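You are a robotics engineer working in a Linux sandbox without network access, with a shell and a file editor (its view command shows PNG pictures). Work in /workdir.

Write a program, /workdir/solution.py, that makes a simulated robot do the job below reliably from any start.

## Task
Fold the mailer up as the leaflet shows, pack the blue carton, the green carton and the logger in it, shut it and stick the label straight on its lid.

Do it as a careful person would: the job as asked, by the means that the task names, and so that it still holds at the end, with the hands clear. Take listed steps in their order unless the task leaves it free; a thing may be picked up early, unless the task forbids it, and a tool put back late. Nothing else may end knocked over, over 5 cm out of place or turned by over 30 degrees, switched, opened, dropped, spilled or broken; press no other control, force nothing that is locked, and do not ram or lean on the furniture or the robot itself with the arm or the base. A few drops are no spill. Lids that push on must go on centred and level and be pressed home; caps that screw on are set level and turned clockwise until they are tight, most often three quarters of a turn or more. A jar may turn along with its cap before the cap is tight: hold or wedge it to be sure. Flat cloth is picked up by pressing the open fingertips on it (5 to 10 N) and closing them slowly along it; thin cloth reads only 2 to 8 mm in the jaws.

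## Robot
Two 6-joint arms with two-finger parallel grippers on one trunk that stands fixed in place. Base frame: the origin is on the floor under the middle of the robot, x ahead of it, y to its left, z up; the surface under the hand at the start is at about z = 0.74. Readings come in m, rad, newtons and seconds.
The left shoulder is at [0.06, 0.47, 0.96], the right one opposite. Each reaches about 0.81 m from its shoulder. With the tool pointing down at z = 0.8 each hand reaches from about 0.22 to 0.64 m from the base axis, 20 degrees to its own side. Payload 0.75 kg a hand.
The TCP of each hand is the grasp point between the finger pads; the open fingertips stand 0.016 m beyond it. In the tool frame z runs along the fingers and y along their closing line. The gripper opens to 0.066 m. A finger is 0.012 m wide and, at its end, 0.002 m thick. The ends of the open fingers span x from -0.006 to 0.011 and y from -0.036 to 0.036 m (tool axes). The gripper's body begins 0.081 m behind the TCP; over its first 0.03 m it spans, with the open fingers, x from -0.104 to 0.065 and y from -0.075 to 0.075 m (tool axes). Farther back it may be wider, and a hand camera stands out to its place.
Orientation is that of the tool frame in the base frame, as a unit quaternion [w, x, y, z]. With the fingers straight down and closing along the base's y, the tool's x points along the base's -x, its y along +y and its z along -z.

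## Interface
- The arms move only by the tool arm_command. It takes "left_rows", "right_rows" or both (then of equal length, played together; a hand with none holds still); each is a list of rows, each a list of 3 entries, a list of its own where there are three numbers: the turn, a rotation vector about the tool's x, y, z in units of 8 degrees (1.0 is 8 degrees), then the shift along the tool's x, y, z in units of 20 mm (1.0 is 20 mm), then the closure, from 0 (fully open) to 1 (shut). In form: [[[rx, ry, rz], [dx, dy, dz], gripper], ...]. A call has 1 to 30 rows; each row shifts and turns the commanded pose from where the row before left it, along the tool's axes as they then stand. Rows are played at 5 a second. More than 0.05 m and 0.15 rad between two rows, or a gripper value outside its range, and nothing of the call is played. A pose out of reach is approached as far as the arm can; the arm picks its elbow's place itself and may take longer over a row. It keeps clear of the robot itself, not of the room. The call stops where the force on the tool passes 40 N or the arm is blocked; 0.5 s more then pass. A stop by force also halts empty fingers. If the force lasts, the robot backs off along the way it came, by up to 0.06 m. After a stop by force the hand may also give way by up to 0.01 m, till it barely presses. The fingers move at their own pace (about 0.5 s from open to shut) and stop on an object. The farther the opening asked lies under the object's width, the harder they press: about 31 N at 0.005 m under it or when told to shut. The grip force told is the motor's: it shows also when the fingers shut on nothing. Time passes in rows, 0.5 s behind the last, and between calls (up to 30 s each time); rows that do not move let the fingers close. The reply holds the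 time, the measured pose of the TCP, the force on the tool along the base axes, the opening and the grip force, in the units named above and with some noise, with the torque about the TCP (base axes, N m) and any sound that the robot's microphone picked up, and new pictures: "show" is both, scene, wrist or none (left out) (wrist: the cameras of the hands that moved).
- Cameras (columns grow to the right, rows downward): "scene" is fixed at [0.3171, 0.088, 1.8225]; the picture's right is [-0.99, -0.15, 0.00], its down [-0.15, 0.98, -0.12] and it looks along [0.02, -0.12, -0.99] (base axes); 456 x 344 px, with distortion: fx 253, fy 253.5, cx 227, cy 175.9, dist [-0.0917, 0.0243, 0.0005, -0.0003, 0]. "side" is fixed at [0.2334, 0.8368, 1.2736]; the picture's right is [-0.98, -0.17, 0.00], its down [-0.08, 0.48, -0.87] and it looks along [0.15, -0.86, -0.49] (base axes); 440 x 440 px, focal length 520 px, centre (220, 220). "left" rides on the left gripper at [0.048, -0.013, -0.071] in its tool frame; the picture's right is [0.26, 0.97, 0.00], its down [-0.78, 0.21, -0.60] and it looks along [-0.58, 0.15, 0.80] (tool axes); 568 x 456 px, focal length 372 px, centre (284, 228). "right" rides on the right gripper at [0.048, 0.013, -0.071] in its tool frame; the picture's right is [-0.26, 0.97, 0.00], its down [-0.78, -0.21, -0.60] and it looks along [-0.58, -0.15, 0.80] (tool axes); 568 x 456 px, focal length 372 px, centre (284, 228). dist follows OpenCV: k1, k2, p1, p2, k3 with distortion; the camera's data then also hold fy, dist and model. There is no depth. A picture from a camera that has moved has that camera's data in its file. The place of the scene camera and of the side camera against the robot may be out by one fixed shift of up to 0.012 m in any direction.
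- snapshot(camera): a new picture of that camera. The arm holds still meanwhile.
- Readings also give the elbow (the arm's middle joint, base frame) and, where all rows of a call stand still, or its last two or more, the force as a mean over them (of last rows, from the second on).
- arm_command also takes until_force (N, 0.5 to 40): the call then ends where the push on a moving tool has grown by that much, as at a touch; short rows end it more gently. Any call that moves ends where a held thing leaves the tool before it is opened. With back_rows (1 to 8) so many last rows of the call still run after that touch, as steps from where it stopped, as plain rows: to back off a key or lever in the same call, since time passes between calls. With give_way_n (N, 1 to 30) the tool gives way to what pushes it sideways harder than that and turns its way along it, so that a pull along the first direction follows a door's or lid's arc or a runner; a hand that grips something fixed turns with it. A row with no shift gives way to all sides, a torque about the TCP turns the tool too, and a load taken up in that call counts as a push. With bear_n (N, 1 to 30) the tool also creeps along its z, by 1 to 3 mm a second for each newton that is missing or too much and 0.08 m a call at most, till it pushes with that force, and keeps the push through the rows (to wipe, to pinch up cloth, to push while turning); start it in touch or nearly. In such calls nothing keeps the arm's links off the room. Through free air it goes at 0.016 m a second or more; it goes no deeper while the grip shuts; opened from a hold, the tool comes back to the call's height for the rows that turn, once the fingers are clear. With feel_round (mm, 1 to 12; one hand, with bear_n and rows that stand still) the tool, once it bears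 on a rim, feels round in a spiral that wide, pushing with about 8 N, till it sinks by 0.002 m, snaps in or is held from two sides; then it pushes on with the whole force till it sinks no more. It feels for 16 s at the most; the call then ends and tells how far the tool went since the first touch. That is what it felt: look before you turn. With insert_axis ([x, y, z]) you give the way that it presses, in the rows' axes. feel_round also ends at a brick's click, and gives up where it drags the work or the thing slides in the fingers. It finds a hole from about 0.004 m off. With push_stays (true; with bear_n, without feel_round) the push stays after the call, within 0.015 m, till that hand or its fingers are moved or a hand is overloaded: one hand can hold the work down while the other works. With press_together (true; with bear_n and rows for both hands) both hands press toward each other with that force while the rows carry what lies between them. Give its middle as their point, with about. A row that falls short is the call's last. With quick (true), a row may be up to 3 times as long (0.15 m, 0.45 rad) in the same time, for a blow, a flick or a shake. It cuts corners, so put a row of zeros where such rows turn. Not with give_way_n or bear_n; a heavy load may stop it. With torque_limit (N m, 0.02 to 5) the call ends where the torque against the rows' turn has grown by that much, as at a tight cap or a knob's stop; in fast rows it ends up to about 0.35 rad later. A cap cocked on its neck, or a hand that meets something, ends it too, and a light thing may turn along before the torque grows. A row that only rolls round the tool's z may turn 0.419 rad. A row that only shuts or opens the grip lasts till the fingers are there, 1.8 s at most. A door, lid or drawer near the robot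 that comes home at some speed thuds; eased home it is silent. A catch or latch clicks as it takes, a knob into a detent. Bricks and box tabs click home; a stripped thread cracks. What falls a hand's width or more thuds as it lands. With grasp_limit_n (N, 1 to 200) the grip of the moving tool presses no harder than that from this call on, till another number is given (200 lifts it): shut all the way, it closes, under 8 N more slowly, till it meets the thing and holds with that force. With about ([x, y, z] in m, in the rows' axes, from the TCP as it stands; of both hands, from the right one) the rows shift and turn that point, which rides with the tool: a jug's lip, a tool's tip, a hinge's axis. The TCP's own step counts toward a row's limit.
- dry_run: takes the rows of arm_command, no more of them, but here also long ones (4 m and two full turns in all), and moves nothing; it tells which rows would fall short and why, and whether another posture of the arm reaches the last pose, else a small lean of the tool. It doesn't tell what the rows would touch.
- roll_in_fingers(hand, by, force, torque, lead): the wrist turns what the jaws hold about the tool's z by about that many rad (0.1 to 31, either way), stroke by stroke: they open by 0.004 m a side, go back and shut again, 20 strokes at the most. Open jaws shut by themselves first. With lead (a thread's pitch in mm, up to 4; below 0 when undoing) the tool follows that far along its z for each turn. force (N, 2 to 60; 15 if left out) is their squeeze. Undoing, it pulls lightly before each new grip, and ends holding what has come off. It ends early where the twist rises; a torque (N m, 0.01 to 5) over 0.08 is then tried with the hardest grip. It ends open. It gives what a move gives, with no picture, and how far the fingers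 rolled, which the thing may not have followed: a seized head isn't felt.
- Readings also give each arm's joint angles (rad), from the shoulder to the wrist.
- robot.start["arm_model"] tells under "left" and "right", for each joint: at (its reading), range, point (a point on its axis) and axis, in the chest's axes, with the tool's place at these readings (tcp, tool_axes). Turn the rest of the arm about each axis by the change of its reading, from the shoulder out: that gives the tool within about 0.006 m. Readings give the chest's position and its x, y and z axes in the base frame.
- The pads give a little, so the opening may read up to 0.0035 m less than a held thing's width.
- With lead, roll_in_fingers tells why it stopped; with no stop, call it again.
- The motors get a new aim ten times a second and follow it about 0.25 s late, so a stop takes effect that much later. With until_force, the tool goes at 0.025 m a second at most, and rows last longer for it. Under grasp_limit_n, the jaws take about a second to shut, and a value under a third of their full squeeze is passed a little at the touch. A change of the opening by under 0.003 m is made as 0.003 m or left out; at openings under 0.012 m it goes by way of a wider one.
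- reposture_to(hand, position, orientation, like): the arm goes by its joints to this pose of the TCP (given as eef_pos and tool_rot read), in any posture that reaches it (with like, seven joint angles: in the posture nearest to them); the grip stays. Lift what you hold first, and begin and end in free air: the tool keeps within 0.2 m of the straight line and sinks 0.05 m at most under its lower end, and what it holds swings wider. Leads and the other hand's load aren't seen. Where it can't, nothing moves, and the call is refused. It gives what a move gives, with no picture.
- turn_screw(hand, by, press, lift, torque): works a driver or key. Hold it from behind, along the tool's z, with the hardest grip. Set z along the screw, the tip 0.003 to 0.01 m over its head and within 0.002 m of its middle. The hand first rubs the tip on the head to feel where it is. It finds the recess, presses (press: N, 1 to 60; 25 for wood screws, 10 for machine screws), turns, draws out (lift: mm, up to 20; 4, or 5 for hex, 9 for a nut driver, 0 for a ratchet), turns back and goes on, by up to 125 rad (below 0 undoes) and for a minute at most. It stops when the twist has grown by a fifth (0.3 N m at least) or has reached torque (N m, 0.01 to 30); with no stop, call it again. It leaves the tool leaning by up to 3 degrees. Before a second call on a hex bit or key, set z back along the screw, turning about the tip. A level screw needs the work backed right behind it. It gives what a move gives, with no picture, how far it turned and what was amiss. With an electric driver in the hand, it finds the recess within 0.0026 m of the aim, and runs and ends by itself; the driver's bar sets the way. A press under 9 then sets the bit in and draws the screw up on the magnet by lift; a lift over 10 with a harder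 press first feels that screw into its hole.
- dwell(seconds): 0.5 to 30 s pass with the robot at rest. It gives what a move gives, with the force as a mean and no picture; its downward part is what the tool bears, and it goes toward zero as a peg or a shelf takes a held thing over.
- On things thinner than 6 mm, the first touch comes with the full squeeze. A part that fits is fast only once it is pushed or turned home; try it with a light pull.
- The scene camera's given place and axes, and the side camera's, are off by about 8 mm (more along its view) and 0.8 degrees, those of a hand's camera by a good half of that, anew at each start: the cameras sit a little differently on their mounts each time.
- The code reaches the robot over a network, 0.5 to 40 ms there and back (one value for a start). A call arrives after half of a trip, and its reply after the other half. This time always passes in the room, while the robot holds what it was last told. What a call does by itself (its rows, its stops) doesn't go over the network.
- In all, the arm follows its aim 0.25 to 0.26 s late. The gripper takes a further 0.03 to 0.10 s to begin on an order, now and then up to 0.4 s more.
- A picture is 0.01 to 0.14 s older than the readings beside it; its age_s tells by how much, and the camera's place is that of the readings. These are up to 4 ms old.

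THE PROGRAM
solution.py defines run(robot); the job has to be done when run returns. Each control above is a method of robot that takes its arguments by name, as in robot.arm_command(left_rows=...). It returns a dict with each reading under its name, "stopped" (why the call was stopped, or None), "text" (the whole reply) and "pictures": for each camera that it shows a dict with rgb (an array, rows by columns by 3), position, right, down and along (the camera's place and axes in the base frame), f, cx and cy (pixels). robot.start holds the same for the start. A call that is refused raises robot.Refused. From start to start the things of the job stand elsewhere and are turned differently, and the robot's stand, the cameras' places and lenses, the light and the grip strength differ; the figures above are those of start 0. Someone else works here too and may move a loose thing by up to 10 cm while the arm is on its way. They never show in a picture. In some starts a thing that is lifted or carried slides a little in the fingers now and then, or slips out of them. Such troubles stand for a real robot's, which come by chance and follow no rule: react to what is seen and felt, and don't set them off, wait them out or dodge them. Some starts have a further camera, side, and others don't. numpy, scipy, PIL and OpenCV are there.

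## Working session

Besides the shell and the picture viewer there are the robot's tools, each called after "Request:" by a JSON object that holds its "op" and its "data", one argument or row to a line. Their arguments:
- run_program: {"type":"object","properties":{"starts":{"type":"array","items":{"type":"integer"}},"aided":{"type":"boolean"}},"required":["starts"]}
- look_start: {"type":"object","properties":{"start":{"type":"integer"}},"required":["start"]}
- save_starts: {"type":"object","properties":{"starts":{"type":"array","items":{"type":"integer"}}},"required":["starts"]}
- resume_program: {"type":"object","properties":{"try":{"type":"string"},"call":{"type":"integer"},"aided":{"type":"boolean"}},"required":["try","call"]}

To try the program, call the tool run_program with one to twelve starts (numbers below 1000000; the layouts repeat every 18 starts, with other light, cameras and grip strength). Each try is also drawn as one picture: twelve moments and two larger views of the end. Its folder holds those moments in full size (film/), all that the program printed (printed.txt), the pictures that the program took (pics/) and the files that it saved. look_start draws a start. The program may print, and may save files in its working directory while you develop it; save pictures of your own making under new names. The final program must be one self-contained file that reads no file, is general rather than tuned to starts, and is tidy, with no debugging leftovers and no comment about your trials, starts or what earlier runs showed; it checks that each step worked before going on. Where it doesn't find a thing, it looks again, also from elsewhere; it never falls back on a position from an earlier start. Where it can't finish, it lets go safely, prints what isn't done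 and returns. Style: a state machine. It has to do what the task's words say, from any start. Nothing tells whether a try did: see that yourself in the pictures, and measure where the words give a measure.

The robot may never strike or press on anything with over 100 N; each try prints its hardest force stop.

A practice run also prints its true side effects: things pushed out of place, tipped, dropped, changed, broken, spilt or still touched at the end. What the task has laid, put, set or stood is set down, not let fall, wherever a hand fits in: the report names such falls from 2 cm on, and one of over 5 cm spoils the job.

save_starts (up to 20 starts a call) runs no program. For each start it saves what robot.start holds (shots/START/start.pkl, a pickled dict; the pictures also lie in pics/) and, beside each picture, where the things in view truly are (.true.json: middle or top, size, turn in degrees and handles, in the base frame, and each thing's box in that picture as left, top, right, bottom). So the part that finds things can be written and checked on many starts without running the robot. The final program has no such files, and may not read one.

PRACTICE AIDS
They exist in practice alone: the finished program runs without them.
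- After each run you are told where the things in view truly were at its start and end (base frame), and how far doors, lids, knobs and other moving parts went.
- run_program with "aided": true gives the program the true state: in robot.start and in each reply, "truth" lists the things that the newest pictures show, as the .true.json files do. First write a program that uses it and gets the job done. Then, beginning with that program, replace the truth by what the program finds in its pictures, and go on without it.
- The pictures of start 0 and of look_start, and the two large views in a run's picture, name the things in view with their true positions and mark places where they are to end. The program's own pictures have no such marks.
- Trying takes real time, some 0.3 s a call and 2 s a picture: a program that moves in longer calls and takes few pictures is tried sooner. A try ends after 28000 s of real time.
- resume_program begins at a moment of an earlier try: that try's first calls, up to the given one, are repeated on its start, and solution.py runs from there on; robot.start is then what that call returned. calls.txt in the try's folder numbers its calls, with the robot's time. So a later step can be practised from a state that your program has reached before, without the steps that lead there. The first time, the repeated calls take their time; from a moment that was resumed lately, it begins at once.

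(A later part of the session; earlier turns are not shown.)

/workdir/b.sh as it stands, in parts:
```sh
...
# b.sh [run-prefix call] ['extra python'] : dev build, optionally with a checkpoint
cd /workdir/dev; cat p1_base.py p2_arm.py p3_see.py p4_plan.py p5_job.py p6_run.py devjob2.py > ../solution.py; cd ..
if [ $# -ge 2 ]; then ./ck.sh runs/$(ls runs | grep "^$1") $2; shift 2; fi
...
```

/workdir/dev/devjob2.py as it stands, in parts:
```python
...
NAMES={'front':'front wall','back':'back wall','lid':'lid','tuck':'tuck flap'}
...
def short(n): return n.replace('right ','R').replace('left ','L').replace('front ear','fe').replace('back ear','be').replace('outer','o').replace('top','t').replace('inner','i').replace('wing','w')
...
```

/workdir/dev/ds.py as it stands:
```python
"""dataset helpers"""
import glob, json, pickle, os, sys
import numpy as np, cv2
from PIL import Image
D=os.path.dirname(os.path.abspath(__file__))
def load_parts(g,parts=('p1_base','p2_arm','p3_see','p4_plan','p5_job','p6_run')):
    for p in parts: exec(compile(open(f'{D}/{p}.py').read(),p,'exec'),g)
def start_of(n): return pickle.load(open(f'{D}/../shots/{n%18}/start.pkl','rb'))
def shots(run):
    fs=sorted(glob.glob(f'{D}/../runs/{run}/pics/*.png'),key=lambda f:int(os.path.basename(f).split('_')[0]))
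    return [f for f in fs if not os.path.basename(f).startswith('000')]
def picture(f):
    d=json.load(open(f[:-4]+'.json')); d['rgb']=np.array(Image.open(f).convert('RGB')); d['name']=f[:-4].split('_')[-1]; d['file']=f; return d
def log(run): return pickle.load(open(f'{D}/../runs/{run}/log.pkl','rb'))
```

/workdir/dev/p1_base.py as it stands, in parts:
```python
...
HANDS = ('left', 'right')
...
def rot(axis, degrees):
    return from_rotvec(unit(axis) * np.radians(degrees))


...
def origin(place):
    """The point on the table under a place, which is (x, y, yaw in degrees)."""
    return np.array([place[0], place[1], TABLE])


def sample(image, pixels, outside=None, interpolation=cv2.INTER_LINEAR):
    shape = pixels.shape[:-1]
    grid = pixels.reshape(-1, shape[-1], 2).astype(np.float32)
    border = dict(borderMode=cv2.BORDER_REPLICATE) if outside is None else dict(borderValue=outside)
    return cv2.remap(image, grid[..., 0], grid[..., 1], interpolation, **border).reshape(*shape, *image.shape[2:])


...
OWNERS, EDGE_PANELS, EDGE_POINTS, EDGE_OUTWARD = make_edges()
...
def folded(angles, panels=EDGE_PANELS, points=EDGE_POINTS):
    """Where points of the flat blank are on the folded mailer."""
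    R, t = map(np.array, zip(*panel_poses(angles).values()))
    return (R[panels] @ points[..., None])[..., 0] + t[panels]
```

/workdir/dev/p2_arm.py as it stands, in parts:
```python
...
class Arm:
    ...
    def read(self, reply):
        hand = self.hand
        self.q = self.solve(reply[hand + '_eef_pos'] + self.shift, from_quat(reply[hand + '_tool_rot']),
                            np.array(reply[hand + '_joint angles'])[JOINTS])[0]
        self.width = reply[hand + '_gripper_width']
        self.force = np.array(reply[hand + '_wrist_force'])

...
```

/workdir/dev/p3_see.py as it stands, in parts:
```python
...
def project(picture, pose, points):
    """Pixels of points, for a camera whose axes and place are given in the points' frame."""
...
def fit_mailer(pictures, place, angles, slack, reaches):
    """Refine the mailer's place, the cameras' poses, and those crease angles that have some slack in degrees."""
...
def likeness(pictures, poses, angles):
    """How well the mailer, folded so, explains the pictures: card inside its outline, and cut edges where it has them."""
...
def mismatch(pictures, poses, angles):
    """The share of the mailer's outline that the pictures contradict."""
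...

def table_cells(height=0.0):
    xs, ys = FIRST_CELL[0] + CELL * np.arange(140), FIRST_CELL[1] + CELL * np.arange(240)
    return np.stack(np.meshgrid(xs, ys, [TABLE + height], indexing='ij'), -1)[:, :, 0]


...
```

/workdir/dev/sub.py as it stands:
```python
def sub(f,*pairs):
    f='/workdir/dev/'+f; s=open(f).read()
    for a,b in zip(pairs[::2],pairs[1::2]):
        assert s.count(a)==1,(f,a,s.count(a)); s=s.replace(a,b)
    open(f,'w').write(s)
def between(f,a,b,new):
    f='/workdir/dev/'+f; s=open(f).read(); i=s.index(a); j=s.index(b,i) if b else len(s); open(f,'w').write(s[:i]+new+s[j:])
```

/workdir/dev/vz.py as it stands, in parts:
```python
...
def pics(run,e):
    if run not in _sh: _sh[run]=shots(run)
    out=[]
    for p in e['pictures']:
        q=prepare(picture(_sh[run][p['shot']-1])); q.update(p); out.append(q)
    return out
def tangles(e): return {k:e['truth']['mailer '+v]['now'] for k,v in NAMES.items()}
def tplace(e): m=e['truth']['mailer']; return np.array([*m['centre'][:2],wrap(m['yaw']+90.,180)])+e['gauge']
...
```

```bash
cd /workdir/dev; python3 - <<'E'
exec(open('sub.py').read())
sub('p3_see.py','def table_cells','''def search_mailer(pictures, place, angles):
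    """The place within 0.16 m where most of the mailer falls on card in the pictures."""
    points = folded(angles, EDGE_PANELS[::6], (EDGE_POINTS - 0.005 * EDGE_OUTWARD)[::6])
    shifts = np.stack(np.meshgrid(*[np.arange(-0.16, 0.161, 0.01)] * 2, [0]), -1).reshape(-1, 3)
    places = shifts + place + np.arange(-48, 49, 6)[:, None, None] * Z
    scores = [sum(sample(picture['card'] - 2 * picture['bare'],
                         project(picture, picture['pose'], (origin(place) + shifts)[:, None] + points @ rot(Z, yaw).T), 0).sum(1)
                  for picture in pictures) for yaw in places[:, 0, 2]]
    return places.reshape(-1, 3)[np.argmax(scores)]


def scan_crease(pictures, poses, angles, name):
    """The angle of one crease that explains the pictures best."""
    tried = np.r_[angles[name], np.arange(-24 if name == 'lid' else -6, 93 if name in ('front', 'back', 'lid') else 118, 6)]
    return max(tried, key=lambda angle: likeness(pictures, poses, {**angles, name: angle}) - 80 * (angle != angles[name]))


def find_mailer(pictures, place, angles, expected, loose):
    """The mailer's place and crease angles, and the mismatch that remains.

    expected holds the angles that the last act should have left; loose names the creases that may have moved a little.
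    """
    def refine(place, angles, scanned):
        place, angles, poses = fit_mailer(pictures, place, angles, {name: 5 for name in scanned}, (20, 12, 6))
        for name in scanned:
            angles[name] = scan_crease(pictures, poses, angles, name)
        place, angles, poses = fit_mailer(pictures, place, angles, {name: 5 for name in (*loose, *scanned)}, (9, 5, 3, 3))
        return place, angles, mismatch(pictures, poses, angles), likeness(pictures, poses, angles)

    fits = [refine(place, {**angles, **expected}, list(expected))]
    if fits[0][2] > 0.05:
        fits += [refine(start, {**angles, **guess}, list(expected) * 2)
                 for guess in ([expected, {}] if expected else [{}])
                 for start in (place, search_mailer(pictures, place, {**angles, **guess}))]
        place, angles, wrong, _ = max(fits, key=lambda fit: fit[3])
        if wrong > 0.07:
            fits.append(refine(place, angles, list(angles) * 2))
    return max(fits, key=lambda fit: fit[3])[:3]


def table_cells''')
E
cat > t47.py <<'E'
from vz import *
import time
RES={'pry the front wall':{'front':17},'raise the front wall':{'front':76},'pry the tuck flap':{'tuck':14},'raise the back wall':{'back':77},'bend the tuck flap':{'tuck':52,'lid':-10},
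     'shut the lid':{'lid':90,'tuck':88}}
for h in HANDS:
    RES.update({f'pry the {h} side flap':{h+' inner':15},f'raise the {h} side wall':{h+' outer':43},f'roll the {h} inner wall in':{h+' outer':90,h+' inner':98,h+' top':82},f'fold the {h} wing in':{h+' wing':85}})
    for w in ('back','front'): RES[f'fold the {h} {w} ear in']={f'{h} {w} ear':79}
def rolled(a,h): return a[h+' outer']>80 and a[h+' top']+a[h+' inner']>165
rows=[]; out={}
for run in sys.argv[1:]:
    L=log(run); a={n:0. for n in NAMES}; prev=None; T=0
    for i,e in enumerate(L):
        if e['kind']!='inspect': continue
        moved=i+1<len(L) and (L[i+1]['state'],L[i+1]['attempt'])==(e['state'],e['attempt'])
        exp={} if moved else dict(RES.get(e['state'],{}))
        guess={**a,**exp}; fixed={}
        for h in HANDS:
            if rolled(a,h): fixed.update({h+' outer':90,h+' top':86,h+' inner':94,h+' back ear':90,h+' front ear':90})
        if a['lid']>85: fixed.update({'tuck':88,'left wing':89,'right wing':89,'lid':90})
        a.update(fixed)
        P=pics(run,e); t0=time.time()
        where,b,mis=find_mailer(P,e['place'],a,exp,[n for n in a if n not in fixed]); dt=time.time()-t0; T+=dt
        t=tangles(e); d=(where-tplace(e))*[1000,1000,1]; a=b; rows.append(d); out[run,e['n']]=(where,b)
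        bad=[n for n in t if abs(b[n]-t[n])>(3 if n in('front','back','lid') else 6) and not any(rolled(b,h) and n.startswith(h) and 'wing' not in n for h in HANDS)]
        if bad or mis>0.05 or np.abs(d).max()>1.8 or dt>1.5: print(run[-2:],e['n'],(e['state'] or '')[:26],'M' if moved else '',d,'mis %.2f'%mis,'%.1fs'%dt,' '.join(f'{short(n)}={t[n]:.0f}>{b[n]:.0f}' for n in bad))
    print(run,'time %.0f'%T)
r=np.array(rows); print(len(r),r.mean(0),r.std(0)); pickle.dump(out,open(f'/tmp/t47_{sys.argv[1]}.pkl','wb'))
E
python3 t47.py 070_start{18,19,20,22,23,24} > /tmp/a.txt & python3 t47.py 070_start{26,27,28,30,32,33} > /tmp/b.txt; wait; cat /tmp/a.txt /tmp/b.txt
```

```text
18 201 raise the back wall  [-0.3  0.6  0.4] mis 0.02 1.0s back=36>76
18 326 raise the right side wall  [-0.1 -0.1  0.2] mis 0.02 0.6s Rbe=87>79 Ri=15>22
18 337 raise the left side wall M [-0.3  1.   0.3] mis 0.02 0.5s Ri=15>23
18 352 raise the left side wall  [-0.1  0.8  0.3] mis 0.02 0.7s Lo=84>43 Ri=15>24
18 370 roll the left inner wall i  [0.5 1.2 0.1] mis 0.03 0.8s front=91>78 back=87>82 Lbe=89>81 Lfe=90>79 Li=102>34 Rbe=96>78 Ri=15>25
18 379 lock the left side wall  [0.2 0.5 0.2] mis 0.01 0.4s Li=95>38 Rbe=96>81 Rt=1>-6 Ri=15>25
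18 390 roll the right inner wall  M [-1.   1.3  0.7] mis 0.02 0.2s Lbe=89>83 Lfe=89>83 Li=95>38 Rbe=96>82 Rt=1>-6 Ri=15>26
18 407 roll the right inner wall   [-0.9  0.9  0.3] mis 0.02 0.9s Li=96>38
18 416 lock the right side wall  [-0.2  0.4  0.4] mis 0.01 0.4s Li=96>39
18 427 pack the blue carton M [-0.9  1.2  0.4] mis 0.01 0.3s Lt=84>91 Li=96>41
18 449 pack the blue carton  [-1.   1.   0.4] mis 0.01 0.9s Lbe=90>83 Lt=84>92 Li=96>42
18 471 pack the green carton  [-0.3  0.  -0.2] mis 0.02 0.3s Lbe=90>83 Lt=84>92 Li=96>42
18 493 pack the logger  [-0.7  0.8 -0.3] mis 0.01 0.2s Lbe=90>83 Lt=84>92 Li=96>42
18 510 fold the left wing in  [-0.2  0.6  0.6] mis 0.01 0.7s Lbe=90>83 Lt=84>92 Li=96>42
18 521 fold the right wing in M [-0.7 -0.4 -0.2] mis 0.02 0.4s Lt=84>92 Li=96>42
18 538 fold the right wing in  [-0.4 -0.2  0.5] mis 0.01 0.5s Lt=84>92 Li=96>41
18 554 bend the tuck flap  [-0.2 -0.9  0. ] mis 0.03 0.7s Lt=84>91 Li=96>41
18 565 shut the lid M [ 0.   0.5 -0.2] mis 0.02 0.2s Lt=84>92 Li=96>41
18 581 shut the lid  [-0.9  0.4  0.1] mis 0.02 0.6s lid=92>88 Lw=89>78 Lt=84>92 Li=96>41
18 610 stick the label on  [-0.5  0.3  0.1] mis 0.05 1.3s Lt=84>92 Li=96>41
18 629 smooth the label  [-0.5  1.2  0. ] mis 0.05 0.2s Lt=84>93 Li=96>41
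070_start18 time 21
19 232 raise the back wall  [ 1.  -0.1  0.3] mis 0.01 0.6s back=77>74 lid=1>6
19 303 fold the right front ear i  [ 0.5 -0.4 -0.6] mis 0.03 0.5s Li=16>22
19 314 raise the right side wall M [ 0.4 -0.3  0.2] mis 0.02 0.3s Ri=12>18
19 329 raise the right side wall  [-0.2  0.2  0.1] mis 0.03 0.5s Rbe=87>79 Ri=16>23
19 340 raise the left side wall M [-0.1 -0.3 -0.7] mis 0.02 0.4s Li=16>22 Rbe=87>79 Ri=16>24
19 355 raise the left side wall  [ 0.1  0.1 -0.6] mis 0.02 0.5s Li=17>23 Ri=16>25
19 373 roll the left inner wall i  [-0.5 -0.2 -0.6] mis 0.03 12.7s back=86>82 Lbe=89>80 Lo=90>109 Lt=76>0 Li=103>24 Rbe=100>79 Ri=16>26
19 382 lock the left side wall  [-0.6 -0.1 -0.3] mis 0.04 0.5s Lbe=89>83 Lo=90>108 Lt=84>1 Li=95>24 Rbe=100>81 Ri=16>27
19 393 roll the right inner wall  M [ 0.5 -0.3 -0.5] mis 0.04 0.4s Lbe=89>83 Lo=90>108 Lt=84>-0 Li=95>23 Rbe=100>82 Rt=1>-6 Ri=16>27
19 410 roll the right inner wall   [-0.1 -0.4 -0.3] mis 0.07 8.1s Lo=90>108 Lt=84>-1 Li=95>23
19 419 lock the right side wall  [-0.1  0.1 -0.3] mis 0.06 2.3s Lo=90>106 Lt=84>-2 Li=95>22
19 430 pack the blue carton M [0.7 0.1 0.2] mis 0.07 1.8s Lo=90>106 Lt=84>0 Li=95>24
19 452 pack the blue carton  [0.8 0.1 0.2] mis 0.06 2.1s Lo=90>103 Lt=84>3 Li=95>27
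19 463 pack the green carton M [ 1.  -0.3  0.2] mis 0.06 8.5s Lbe=90>108 Lt=84>9 Li=95>114
19 485 pack the green carton  [ 1.1  0.4 -0.7] mis 0.06 1.1s Lbe=90>108 Lt=84>9 Li=95>113
19 507 pack the logger  [0.4 0.1 0.2] mis 0.06 1.1s Lbe=90>107 Lt=84>11 Li=95>112
19 524 fold the left wing in  [0.9 0.4 0.1] mis 0.07 11.6s Lbe=90>107 Lt=84>13 Li=95>110
19 535 fold the right wing in M [ 1.1 -0.2 -0.5] mis 0.03 0.4s Lbe=90>106 Lt=84>13 Li=95>109
19 552 fold the right wing in  [ 0.4 -0.  -0.5] mis 0.02 0.8s Lbe=90>106 Lt=84>13 Li=95>108
19 568 bend the tuck flap  [ 0.8 -0.2 -0. ] mis 0.03 0.6s Lbe=90>106 Lt=84>13 Li=95>107
19 579 shut the lid M [ 2.2  0.7 -0.1] mis 0.02 0.3s Lbe=90>105 Lt=84>18 Li=95>108
19 595 shut the lid  [0.3 1.1 0.5] mis 0.04 0.6s lid=91>82 Lbe=90>104 Lw=89>76 Lt=84>21 Li=95>108
19 624 stick the label on  [ 0.2 -0.   0.5] mis 0.09 8.5s lid=91>82 Lbe=90>104 Lw=89>73 Lt=84>25 Li=95>108
19 643 smooth the label  [ 0.3 -0.1  0.4] mis 0.09 7.5s lid=92>82 Lbe=90>104 Lw=89>72 Lt=84>29 Li=95>108
070_start19 time 79
20 131 pry the tuck flap  [-0.8 -0.4 -0.2] mis 0.02 0.4s front=74>78
20 248 fold the right front ear i  [-0.9 -0.5  0.6] mis 0.01 1.0s Li=16>23
20 259 raise the right side wall M [-0.5 -0.2 -0.2] mis 0.02 0.3s Li=16>23
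20 274 raise the right side wall  [-0.3  0.3 -0.2] mis 0.02 0.5s Li=16>23
20 285 raise the left side wall M [ 0.1 -0.7 -0.3] mis 0.02 0.3s Li=16>23 Ri=16>22
20 300 raise the left side wall  [ 0.   0.3 -0.3] mis 0.02 0.7s Li=17>25 Ri=16>23
20 311 roll the left inner wall i M [-0.2 -0.4  0.5] mis 0.04 0.7s Li=17>26 Ri=16>24
20 330 roll the left inner wall i  [-0.1 -0.5  0.1] mis 0.04 1.5s back=88>77 Lt=38>72 Li=65>29 Rbe=110>77 Ri=16>26
20 349 roll the left inner wall i  [-0.2 -0.4  0.5] mis 0.04 1.5s front=87>75 Lbe=85>76 Lt=74>80 Li=20>13 Ri=16>28
20 360 roll the left inner wall i M [ 0.3 -0.5 -0.4] mis 0.04 0.7s Ri=16>29
20 373 roll the left inner wall i  [ 0.3  0.2 -0.4] mis 0.03 1.0s front=89>74 back=87>78 Lbe=92>76 Ri=16>29
070_start20 time 13
22 301 raise the back wall M [-0.  -0.9 -0.5] mis 0.02 0.5s front=78>83 Lfe=-1>5
22 325 raise the back wall  [-3.3  0.3 -0.1] mis 0.02 0.6s front=78>82 back=77>73 lid=1>5 Lfe=-1>7
22 336 fold the left back ear in M [ 0.2 -1.1 -0.2] mis 0.04 0.2s front=78>83 Lfe=-1>7
22 351 fold the left back ear in  [ 0.4 -0.9 -0.2] mis 0.05 0.5s front=78>82 Lfe=-1>6
22 366 fold the left front ear in  [-0.3 -1.  -0.2] mis 0.01 0.5s front=76>80
22 433 raise the right side wall  [ 0.8 -0.5  0.3] mis 0.01 0.4s Rbe=86>80 Ri=18>25
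22 444 raise the left side wall M [ 0.2  0.2 -0.4] mis 0.03 0.5s Rbe=86>79 Ri=18>26
22 459 raise the left side wall  [ 0.3  0.2 -0.5] mis 0.04 1.2s Li=14>20 Ri=18>27
22 477 roll the left inner wall i  [ 0.2  0.1 -0.2] mis 0.06 7.6s front=90>76 back=90>81 Lbe=90>79 Lfe=90>79 Lt=75>86 Li=104>12 Rbe=108>79 Ri=18>27
22 486 lock the left side wall  [-0.4  0.5 -0.2] mis 0.06 1.6s front=87>78 Lbe=89>82 Lfe=89>80 Li=96>12 Rbe=108>81 Ri=18>28
22 497 roll the right inner wall  M [-0.1  0.4  0.1] mis 0.05 0.4s Lbe=89>82 Lfe=89>83 Li=96>9 Rbe=108>82 Rt=0>-6 Ri=18>29
22 514 roll the right inner wall   [-0.5  0.4  0.5] mis 0.04 0.9s Lbe=89>82 Lfe=89>83 Li=96>9
22 523 lock the right side wall  [-0.5  0.2  0.4] mis 0.05 0.2s Lbe=89>83 Li=96>10
22 534 pack the blue carton M [ 0.2 -0.8 -0.2] mis 0.02 0.4s Li=96>7
22 557 pack the blue carton  [-0.5 -0.4 -0.1] mis 0.03 0.3s Li=96>7
22 580 pack the green carton  [ 0.1 -0.8  0.1] mis 0.01 0.2s Li=96>7
22 603 pack the logger  [-0.5 -0.3 -0.1] mis 0.02 0.2s Li=96>7
22 620 fold the left wing in  [-0.6 -0.6 -0.5] mis 0.03 0.4s Li=96>7
22 631 fold the right wing in M [ 0.1 -1.  -0. ] mis 0.01 0.2s Li=96>7
22 648 fold the right wing in  [ 0.6 -0.  -0.5] mis 0.00 0.5s Li=96>7
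22 664 bend the tuck flap  [ 0.2 -0.5 -0.3] mis 0.02 0.7s Li=96>7
22 675 shut the lid M [-0.1 -0.3  0.4] mis 0.04 0.2s Li=96>8
22 691 shut the lid  [-0.8 -0.   0.1] mis 0.05 6.8s tuck=88>113 Lfe=90>83 Lw=89>79 Li=96>5
22 720 stick the label on  [-0.1 -0.4  0.2] mis 0.08 7.4s lid=91>84 Lbe=90>82 Lfe=90>81 Lw=89>42 Lt=83>95 Li=96>5
22 739 smooth the label  [-0.7 -1.1  0.2] mis 0.07 1.2s lid=92>83 Lbe=90>82 Lfe=90>77 Lw=89>42 Lt=83>94 Li=96>5
070_start22 time 44
070_start23 time 7
24 193 fold the left back ear in  [ 0.4 -1.3  0.1] mis 0.01 0.4s Rt=1>-5
24 234 fold the right back ear in  [-0.  -0.6 -0.4] mis 0.02 0.5s Ri=12>19
24 249 fold the right front ear i  [ 1.1 -1.2 -0.6] mis 0.02 0.4s Ri=12>19
24 260 raise the right side wall M [-0.  -0.5 -0.6] mis 0.01 0.2s Rt=1>-5 Ri=13>19
24 275 raise the right side wall  [ 0.9 -0.6 -0.6] mis 0.01 0.4s Rbe=87>79 Ro=83>42 Ri=16>24
24 286 raise the left side wall M [ 1.1 -0.3  0.1] mis 0.02 0.2s Ri=16>25
24 301 raise the left side wall  [ 1.5 -0.4  0.1] mis 0.03 0.4s Ri=16>26
24 312 roll the left inner wall i M [ 0.9 -0.1  0.1] mis 0.03 0.2s Li=16>22 Ri=16>28
24 331 roll the left inner wall i  [ 1.2 -0.9 -0.2] mis 0.07 7.6s back=88>77 Lt=32>68 Li=69>25 Rbe=105>78 Ri=16>29
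24 350 roll the left inner wall i  [ 1.8 -1.2 -0.3] mis 0.05 6.9s Lbe=70>79 Lo=17>7 Lt=13>70 Li=75>25 Ri=18>27
24 361 roll the left inner wall i M [ 0.7  0.2 -0.6] mis 0.06 1.3s Lbe=70>81 Lo=17>10 Lt=13>65 Li=75>29 Rt=1>-7
24 380 roll the left inner wall i  [ 0.8  0.1 -1. ] mis 0.06 7.1s back=88>77 lid=-4>-0 Lbe=69>81 Lo=13>7 Lt=18>61 Li=75>38 Rbe=98>78
070_start24 time 30
201 [ 0.  -0.2 -0.1] [0.6 0.5 0.3]
26 290 raise the right side wall  [-0.3 -0.7  0. ] mis 0.01 0.7s Rbe=88>81
26 301 raise the left side wall M [-0.6 -0.5 -0.2] mis 0.01 0.5s Rbe=88>81 Ri=15>21
26 316 raise the left side wall  [ 0.4 -0.4 -0.2] mis 0.02 0.5s Ri=15>22
26 327 roll the left inner wall i M [ 0.9 -0.2 -0.3] mis 0.05 0.3s Ri=15>25
26 346 roll the left inner wall i  [ 0.2  0.  -0.1] mis 0.06 8.7s front=89>76 back=90>82 Rbe=111>80 Ri=15>25
26 355 lock the left side wall  [-0.1 -0.2  0.1] mis 0.04 8.1s Rbe=111>81 Ro=43>36 Ri=15>29
26 366 roll the right inner wall  M [ 0.  -0.5  0.2] mis 0.02 0.3s Rbe=111>82 Ri=15>25
26 583 shut the lid  [-0.6  0.1  0.4] mis 0.01 0.6s Lw=89>79
26 630 stick the label on  [ 0.3 -0.1  0.3] mis 0.10 7.3s 
26 649 smooth the label  [-0.1 -0.2  0.3] mis 0.11 7.3s 
070_start26 time 47
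27 254 fold the right front ear i  [-0.3 -0.3 -0. ] mis 0.01 0.6s Rt=0>-6
27 265 raise the right side wall M [-0.8 -0.5 -0.1] mis 0.02 0.7s Rt=0>-6
27 280 raise the right side wall  [ 0. -0. -0.] mis 0.02 0.7s Rbe=87>78 Ro=85>42 Ri=15>23
27 291 raise the left side wall M [-0.6 -0.8 -0.3] mis 0.02 0.3s Rbe=87>78 Ri=15>24
27 306 raise the left side wall  [-0.5 -0.3 -0.2] mis 0.02 0.7s Ri=15>25
27 317 roll the left inner wall i M [-0.  -0.5 -0.4] mis 0.05 0.2s Li=16>22 Ri=15>27
27 336 roll the left inner wall i  [-0.6 -0.4 -0.3] mis 0.04 7.4s back=88>83 Lbe=89>80 Lfe=90>83 Lo=90>115 Lt=78>-1 Li=101>18 Rbe=108>77 Rfe=102>82 Ri=15>30
27 345 lock the left side wall  [-0.9 -0.7 -0.1] mis 0.03 0.2s Lbe=89>83 Lo=90>115 Lt=86>-2 Li=94>17 Rbe=108>80 Rfe=102>83 Ri=15>31
27 356 roll the right inner wall  M [-1.  -0.4 -0. ] mis 0.03 0.5s Lbe=89>83 Lfe=89>83 Lo=90>113 Lt=86>-4 Li=94>16 Rbe=108>82 Rt=0>-6 Ri=15>27
27 373 roll the right inner wall   [-1.3 -0.4 -0.3] mis 0.05 0.9s Lbe=89>82 Lfe=89>83 Lo=90>113 Lt=86>-4 Li=94>16
27 382 lock the right side wall  [-0.9 -0.1 -0.3] mis 0.09 8.1s Lbe=90>83 Lo=90>111 Lt=86>-5 Li=94>15
27 405 pack the blue carton  [-1.3  0.6 -0.2] mis 0.09 7.6s Lbe=90>83 Lo=90>111 Lt=86>-5 Li=94>15
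27 428 pack the green carton  [-1.1 -0.3 -0.1] mis 0.11 8.4s Lo=90>112 Lt=86>-5 Li=94>15
27 451 pack the logger  [-0.8  0.1 -0.2] mis 0.09 7.4s Lo=90>112 Lt=86>-5 Li=94>15
27 468 fold the left wing in  [-0.2 -0.5 -0.3] mis 0.03 0.4s Lbe=90>83 Lo=90>112 Lt=85>-5 Li=94>15
27 479 fold the right wing in M [ 0.1 -0.2  0. ] mis 0.01 0.2s Lo=90>112 Lt=85>-4 Li=94>16
27 496 fold the right wing in  [-0.8 -0.1 -0.4] mis 0.01 0.4s Lo=90>110 Lt=85>-3 Li=94>18
27 512 bend the tuck flap  [-1.   0.   0.3] mis 0.05 0.5s Lo=90>109 Lt=85>-1 Li=94>19
27 523 shut the lid M [-1.1 -0.5 -0.6] mis 0.02 0.2s Lbe=90>83 Lo=90>105 Lt=85>-2 Li=94>19
27 539 shut the lid  [-0.2 -0.1 -0.3] mis 0.05 0.6s lid=91>86 Lfe=90>83 Lo=90>105 Lt=85>-1 Li=94>20
27 568 stick the label on  [ 0.6 -0.6 -0.4] mis 0.06 7.3s lid=91>85 Lbe=90>69 Lfe=90>70 Lt=85>72 Li=94>15
27 587 smooth the label  [ 0.5 -0.5 -0.4] mis 0.06 1.1s lid=91>84 Lbe=90>68 Lfe=90>69 Lt=85>71 Li=94>15
070_start27 time 60
28 180 raise the back wall M [ 0.6 -1.4 -0.2] mis 0.04 0.8s front=75>80
28 204 raise the back wall  [-0.3 -0.5 -0.7] mis 0.02 0.8s back=34>76
28 316 raise the right side wall  [-0.3 -1.4 -0.2] mis 0.02 0.6s Rbe=87>79
28 327 raise the left side wall M [-0.5 -0.3 -0.6] mis 0.02 0.3s Rbe=87>79 Ri=17>24
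28 342 raise the left side wall  [-0.7 -0.7 -0.6] mis 0.02 0.7s Lo=85>43 Ri=17>25
28 353 roll the left inner wall i M [ 0.6 -1.3 -0.5] mis 0.05 1.8s Ri=17>24
28 372 roll the left inner wall i  [-0.6 -0.7  0.2] mis 0.07 9.1s front=91>77 back=88>82 Lbe=89>82 Lfe=90>81 Lt=77>87 Li=102>13 Rbe=107>79 Ri=17>25
28 381 lock the left side wall  [-0.6 -0.9 -0.5] mis 0.05 0.3s Li=93>13 Rbe=107>81 Ro=43>36 Ri=17>30
28 392 roll the right inner wall  M [-0.8 -1.2 -0.2] mis 0.04 0.8s Lbe=89>83 Lfe=89>83 Li=93>13 Rbe=107>82 Ri=17>27
28 409 roll the right inner wall   [-0.2 -0.3 -0.4] mis 0.03 1.0s Lbe=90>83 Li=93>13
28 418 lock the right side wall  [ 0.1 -0.6 -0.5] mis 0.03 0.2s Lbe=90>83 Li=93>13
28 429 pack the blue carton M [-0.  -1.2  0. ] mis 0.03 0.8s Li=93>13
28 452 pack the blue carton  [-0.3 -0.8  0.1] mis 0.02 0.7s Li=93>13
28 475 pack the green carton  [-0.4 -0.9 -0.6] mis 0.02 0.2s Li=93>13
28 497 pack the logger  [-0.1 -1.5 -0.5] mis 0.02 0.2s Li=93>13
28 514 fold the left wing in  [ 0.2 -1.  -0.3] mis 0.02 0.4s Li=93>13
28 525 fold the right wing in M [-0.8 -0.9 -0.2] mis 0.02 0.3s Li=93>13
28 542 fold the right wing in  [-0.8 -1.   0.2] mis 0.00 0.4s Li=93>13
28 558 bend the tuck flap  [-0.4 -0.4 -0.5] mis 0.02 0.7s Li=93>13
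28 569 shut the lid M [ 0.  -0.6  0.1] mis 0.02 0.3s Li=93>13
28 585 shut the lid  [-0.1 -0.4  0.1] mis 0.02 0.7s Lw=89>80 Li=94>13
28 614 stick the label on  [-0.3 -1.2  0.2] mis 0.13 8.6s Lfe=90>83 Li=94>13
28 633 smooth the label  [-0.3 -1.2  0.1] mis 0.14 8.2s Lfe=90>83 Li=94>13
070_start28 time 46Traceback (most recent call last):
  File "/workdir/dev/t47.py", line 23, in <module>
    t=tangles(e); d=(where-tplace(e))*[1000,1000,1]; a=b; rows.append(d); out[run,e['n']]=(where,b)
  File "/workdir/dev/vz.py", line 12, in tangles
    def tangles(e): return {k:e['truth']['mailer '+v]['now'] for k,v in NAMES.items()}
                              ~~~~~~~~~~^^^^^^^^^^^^^
KeyError: 'mailer tuck flap'
```

```bash
cd /workdir; wc -l dev/p*.py dev/devjob2.py; cat b.sh
```

```text
   161 dev/p1_base.py
   124 dev/p1_old.py
   141 dev/p1_v2.py
   251 dev/p2_arm.py
   189 dev/p2_old.py
   256 dev/p3_old.py
   354 dev/p3_see.py
   272 dev/p3_v1.py
   275 dev/p3_v2.py
   102 dev/p4_plan.py
   106 dev/p4_v2.py
   458 dev/p5_job.py
   453 dev/p5_v1.py
   458 dev/p5_v2.py
   271 dev/p6_run.py
   245 dev/p6_v1.py
   271 dev/p6_v2.py
   114 dev/devjob2.py
  4501 total
#!/bin/sh
# b.sh [run-prefix call] ['extra python'] : dev build, optionally with a checkpoint
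cd /workdir/dev; cat p1_base.py p2_arm.py p3_see.py p4_plan.py p5_job.py p6_run.py devjob2.py > ../solution.py; cd ..
if [ $# -ge 2 ]; then ./ck.sh runs/$(ls runs | grep "^$1") $2; shift 2; fi
[ -n "$1" ] && printf '%s\n' "$1" >> solution.py
python3 -m py_compile solution.py
```

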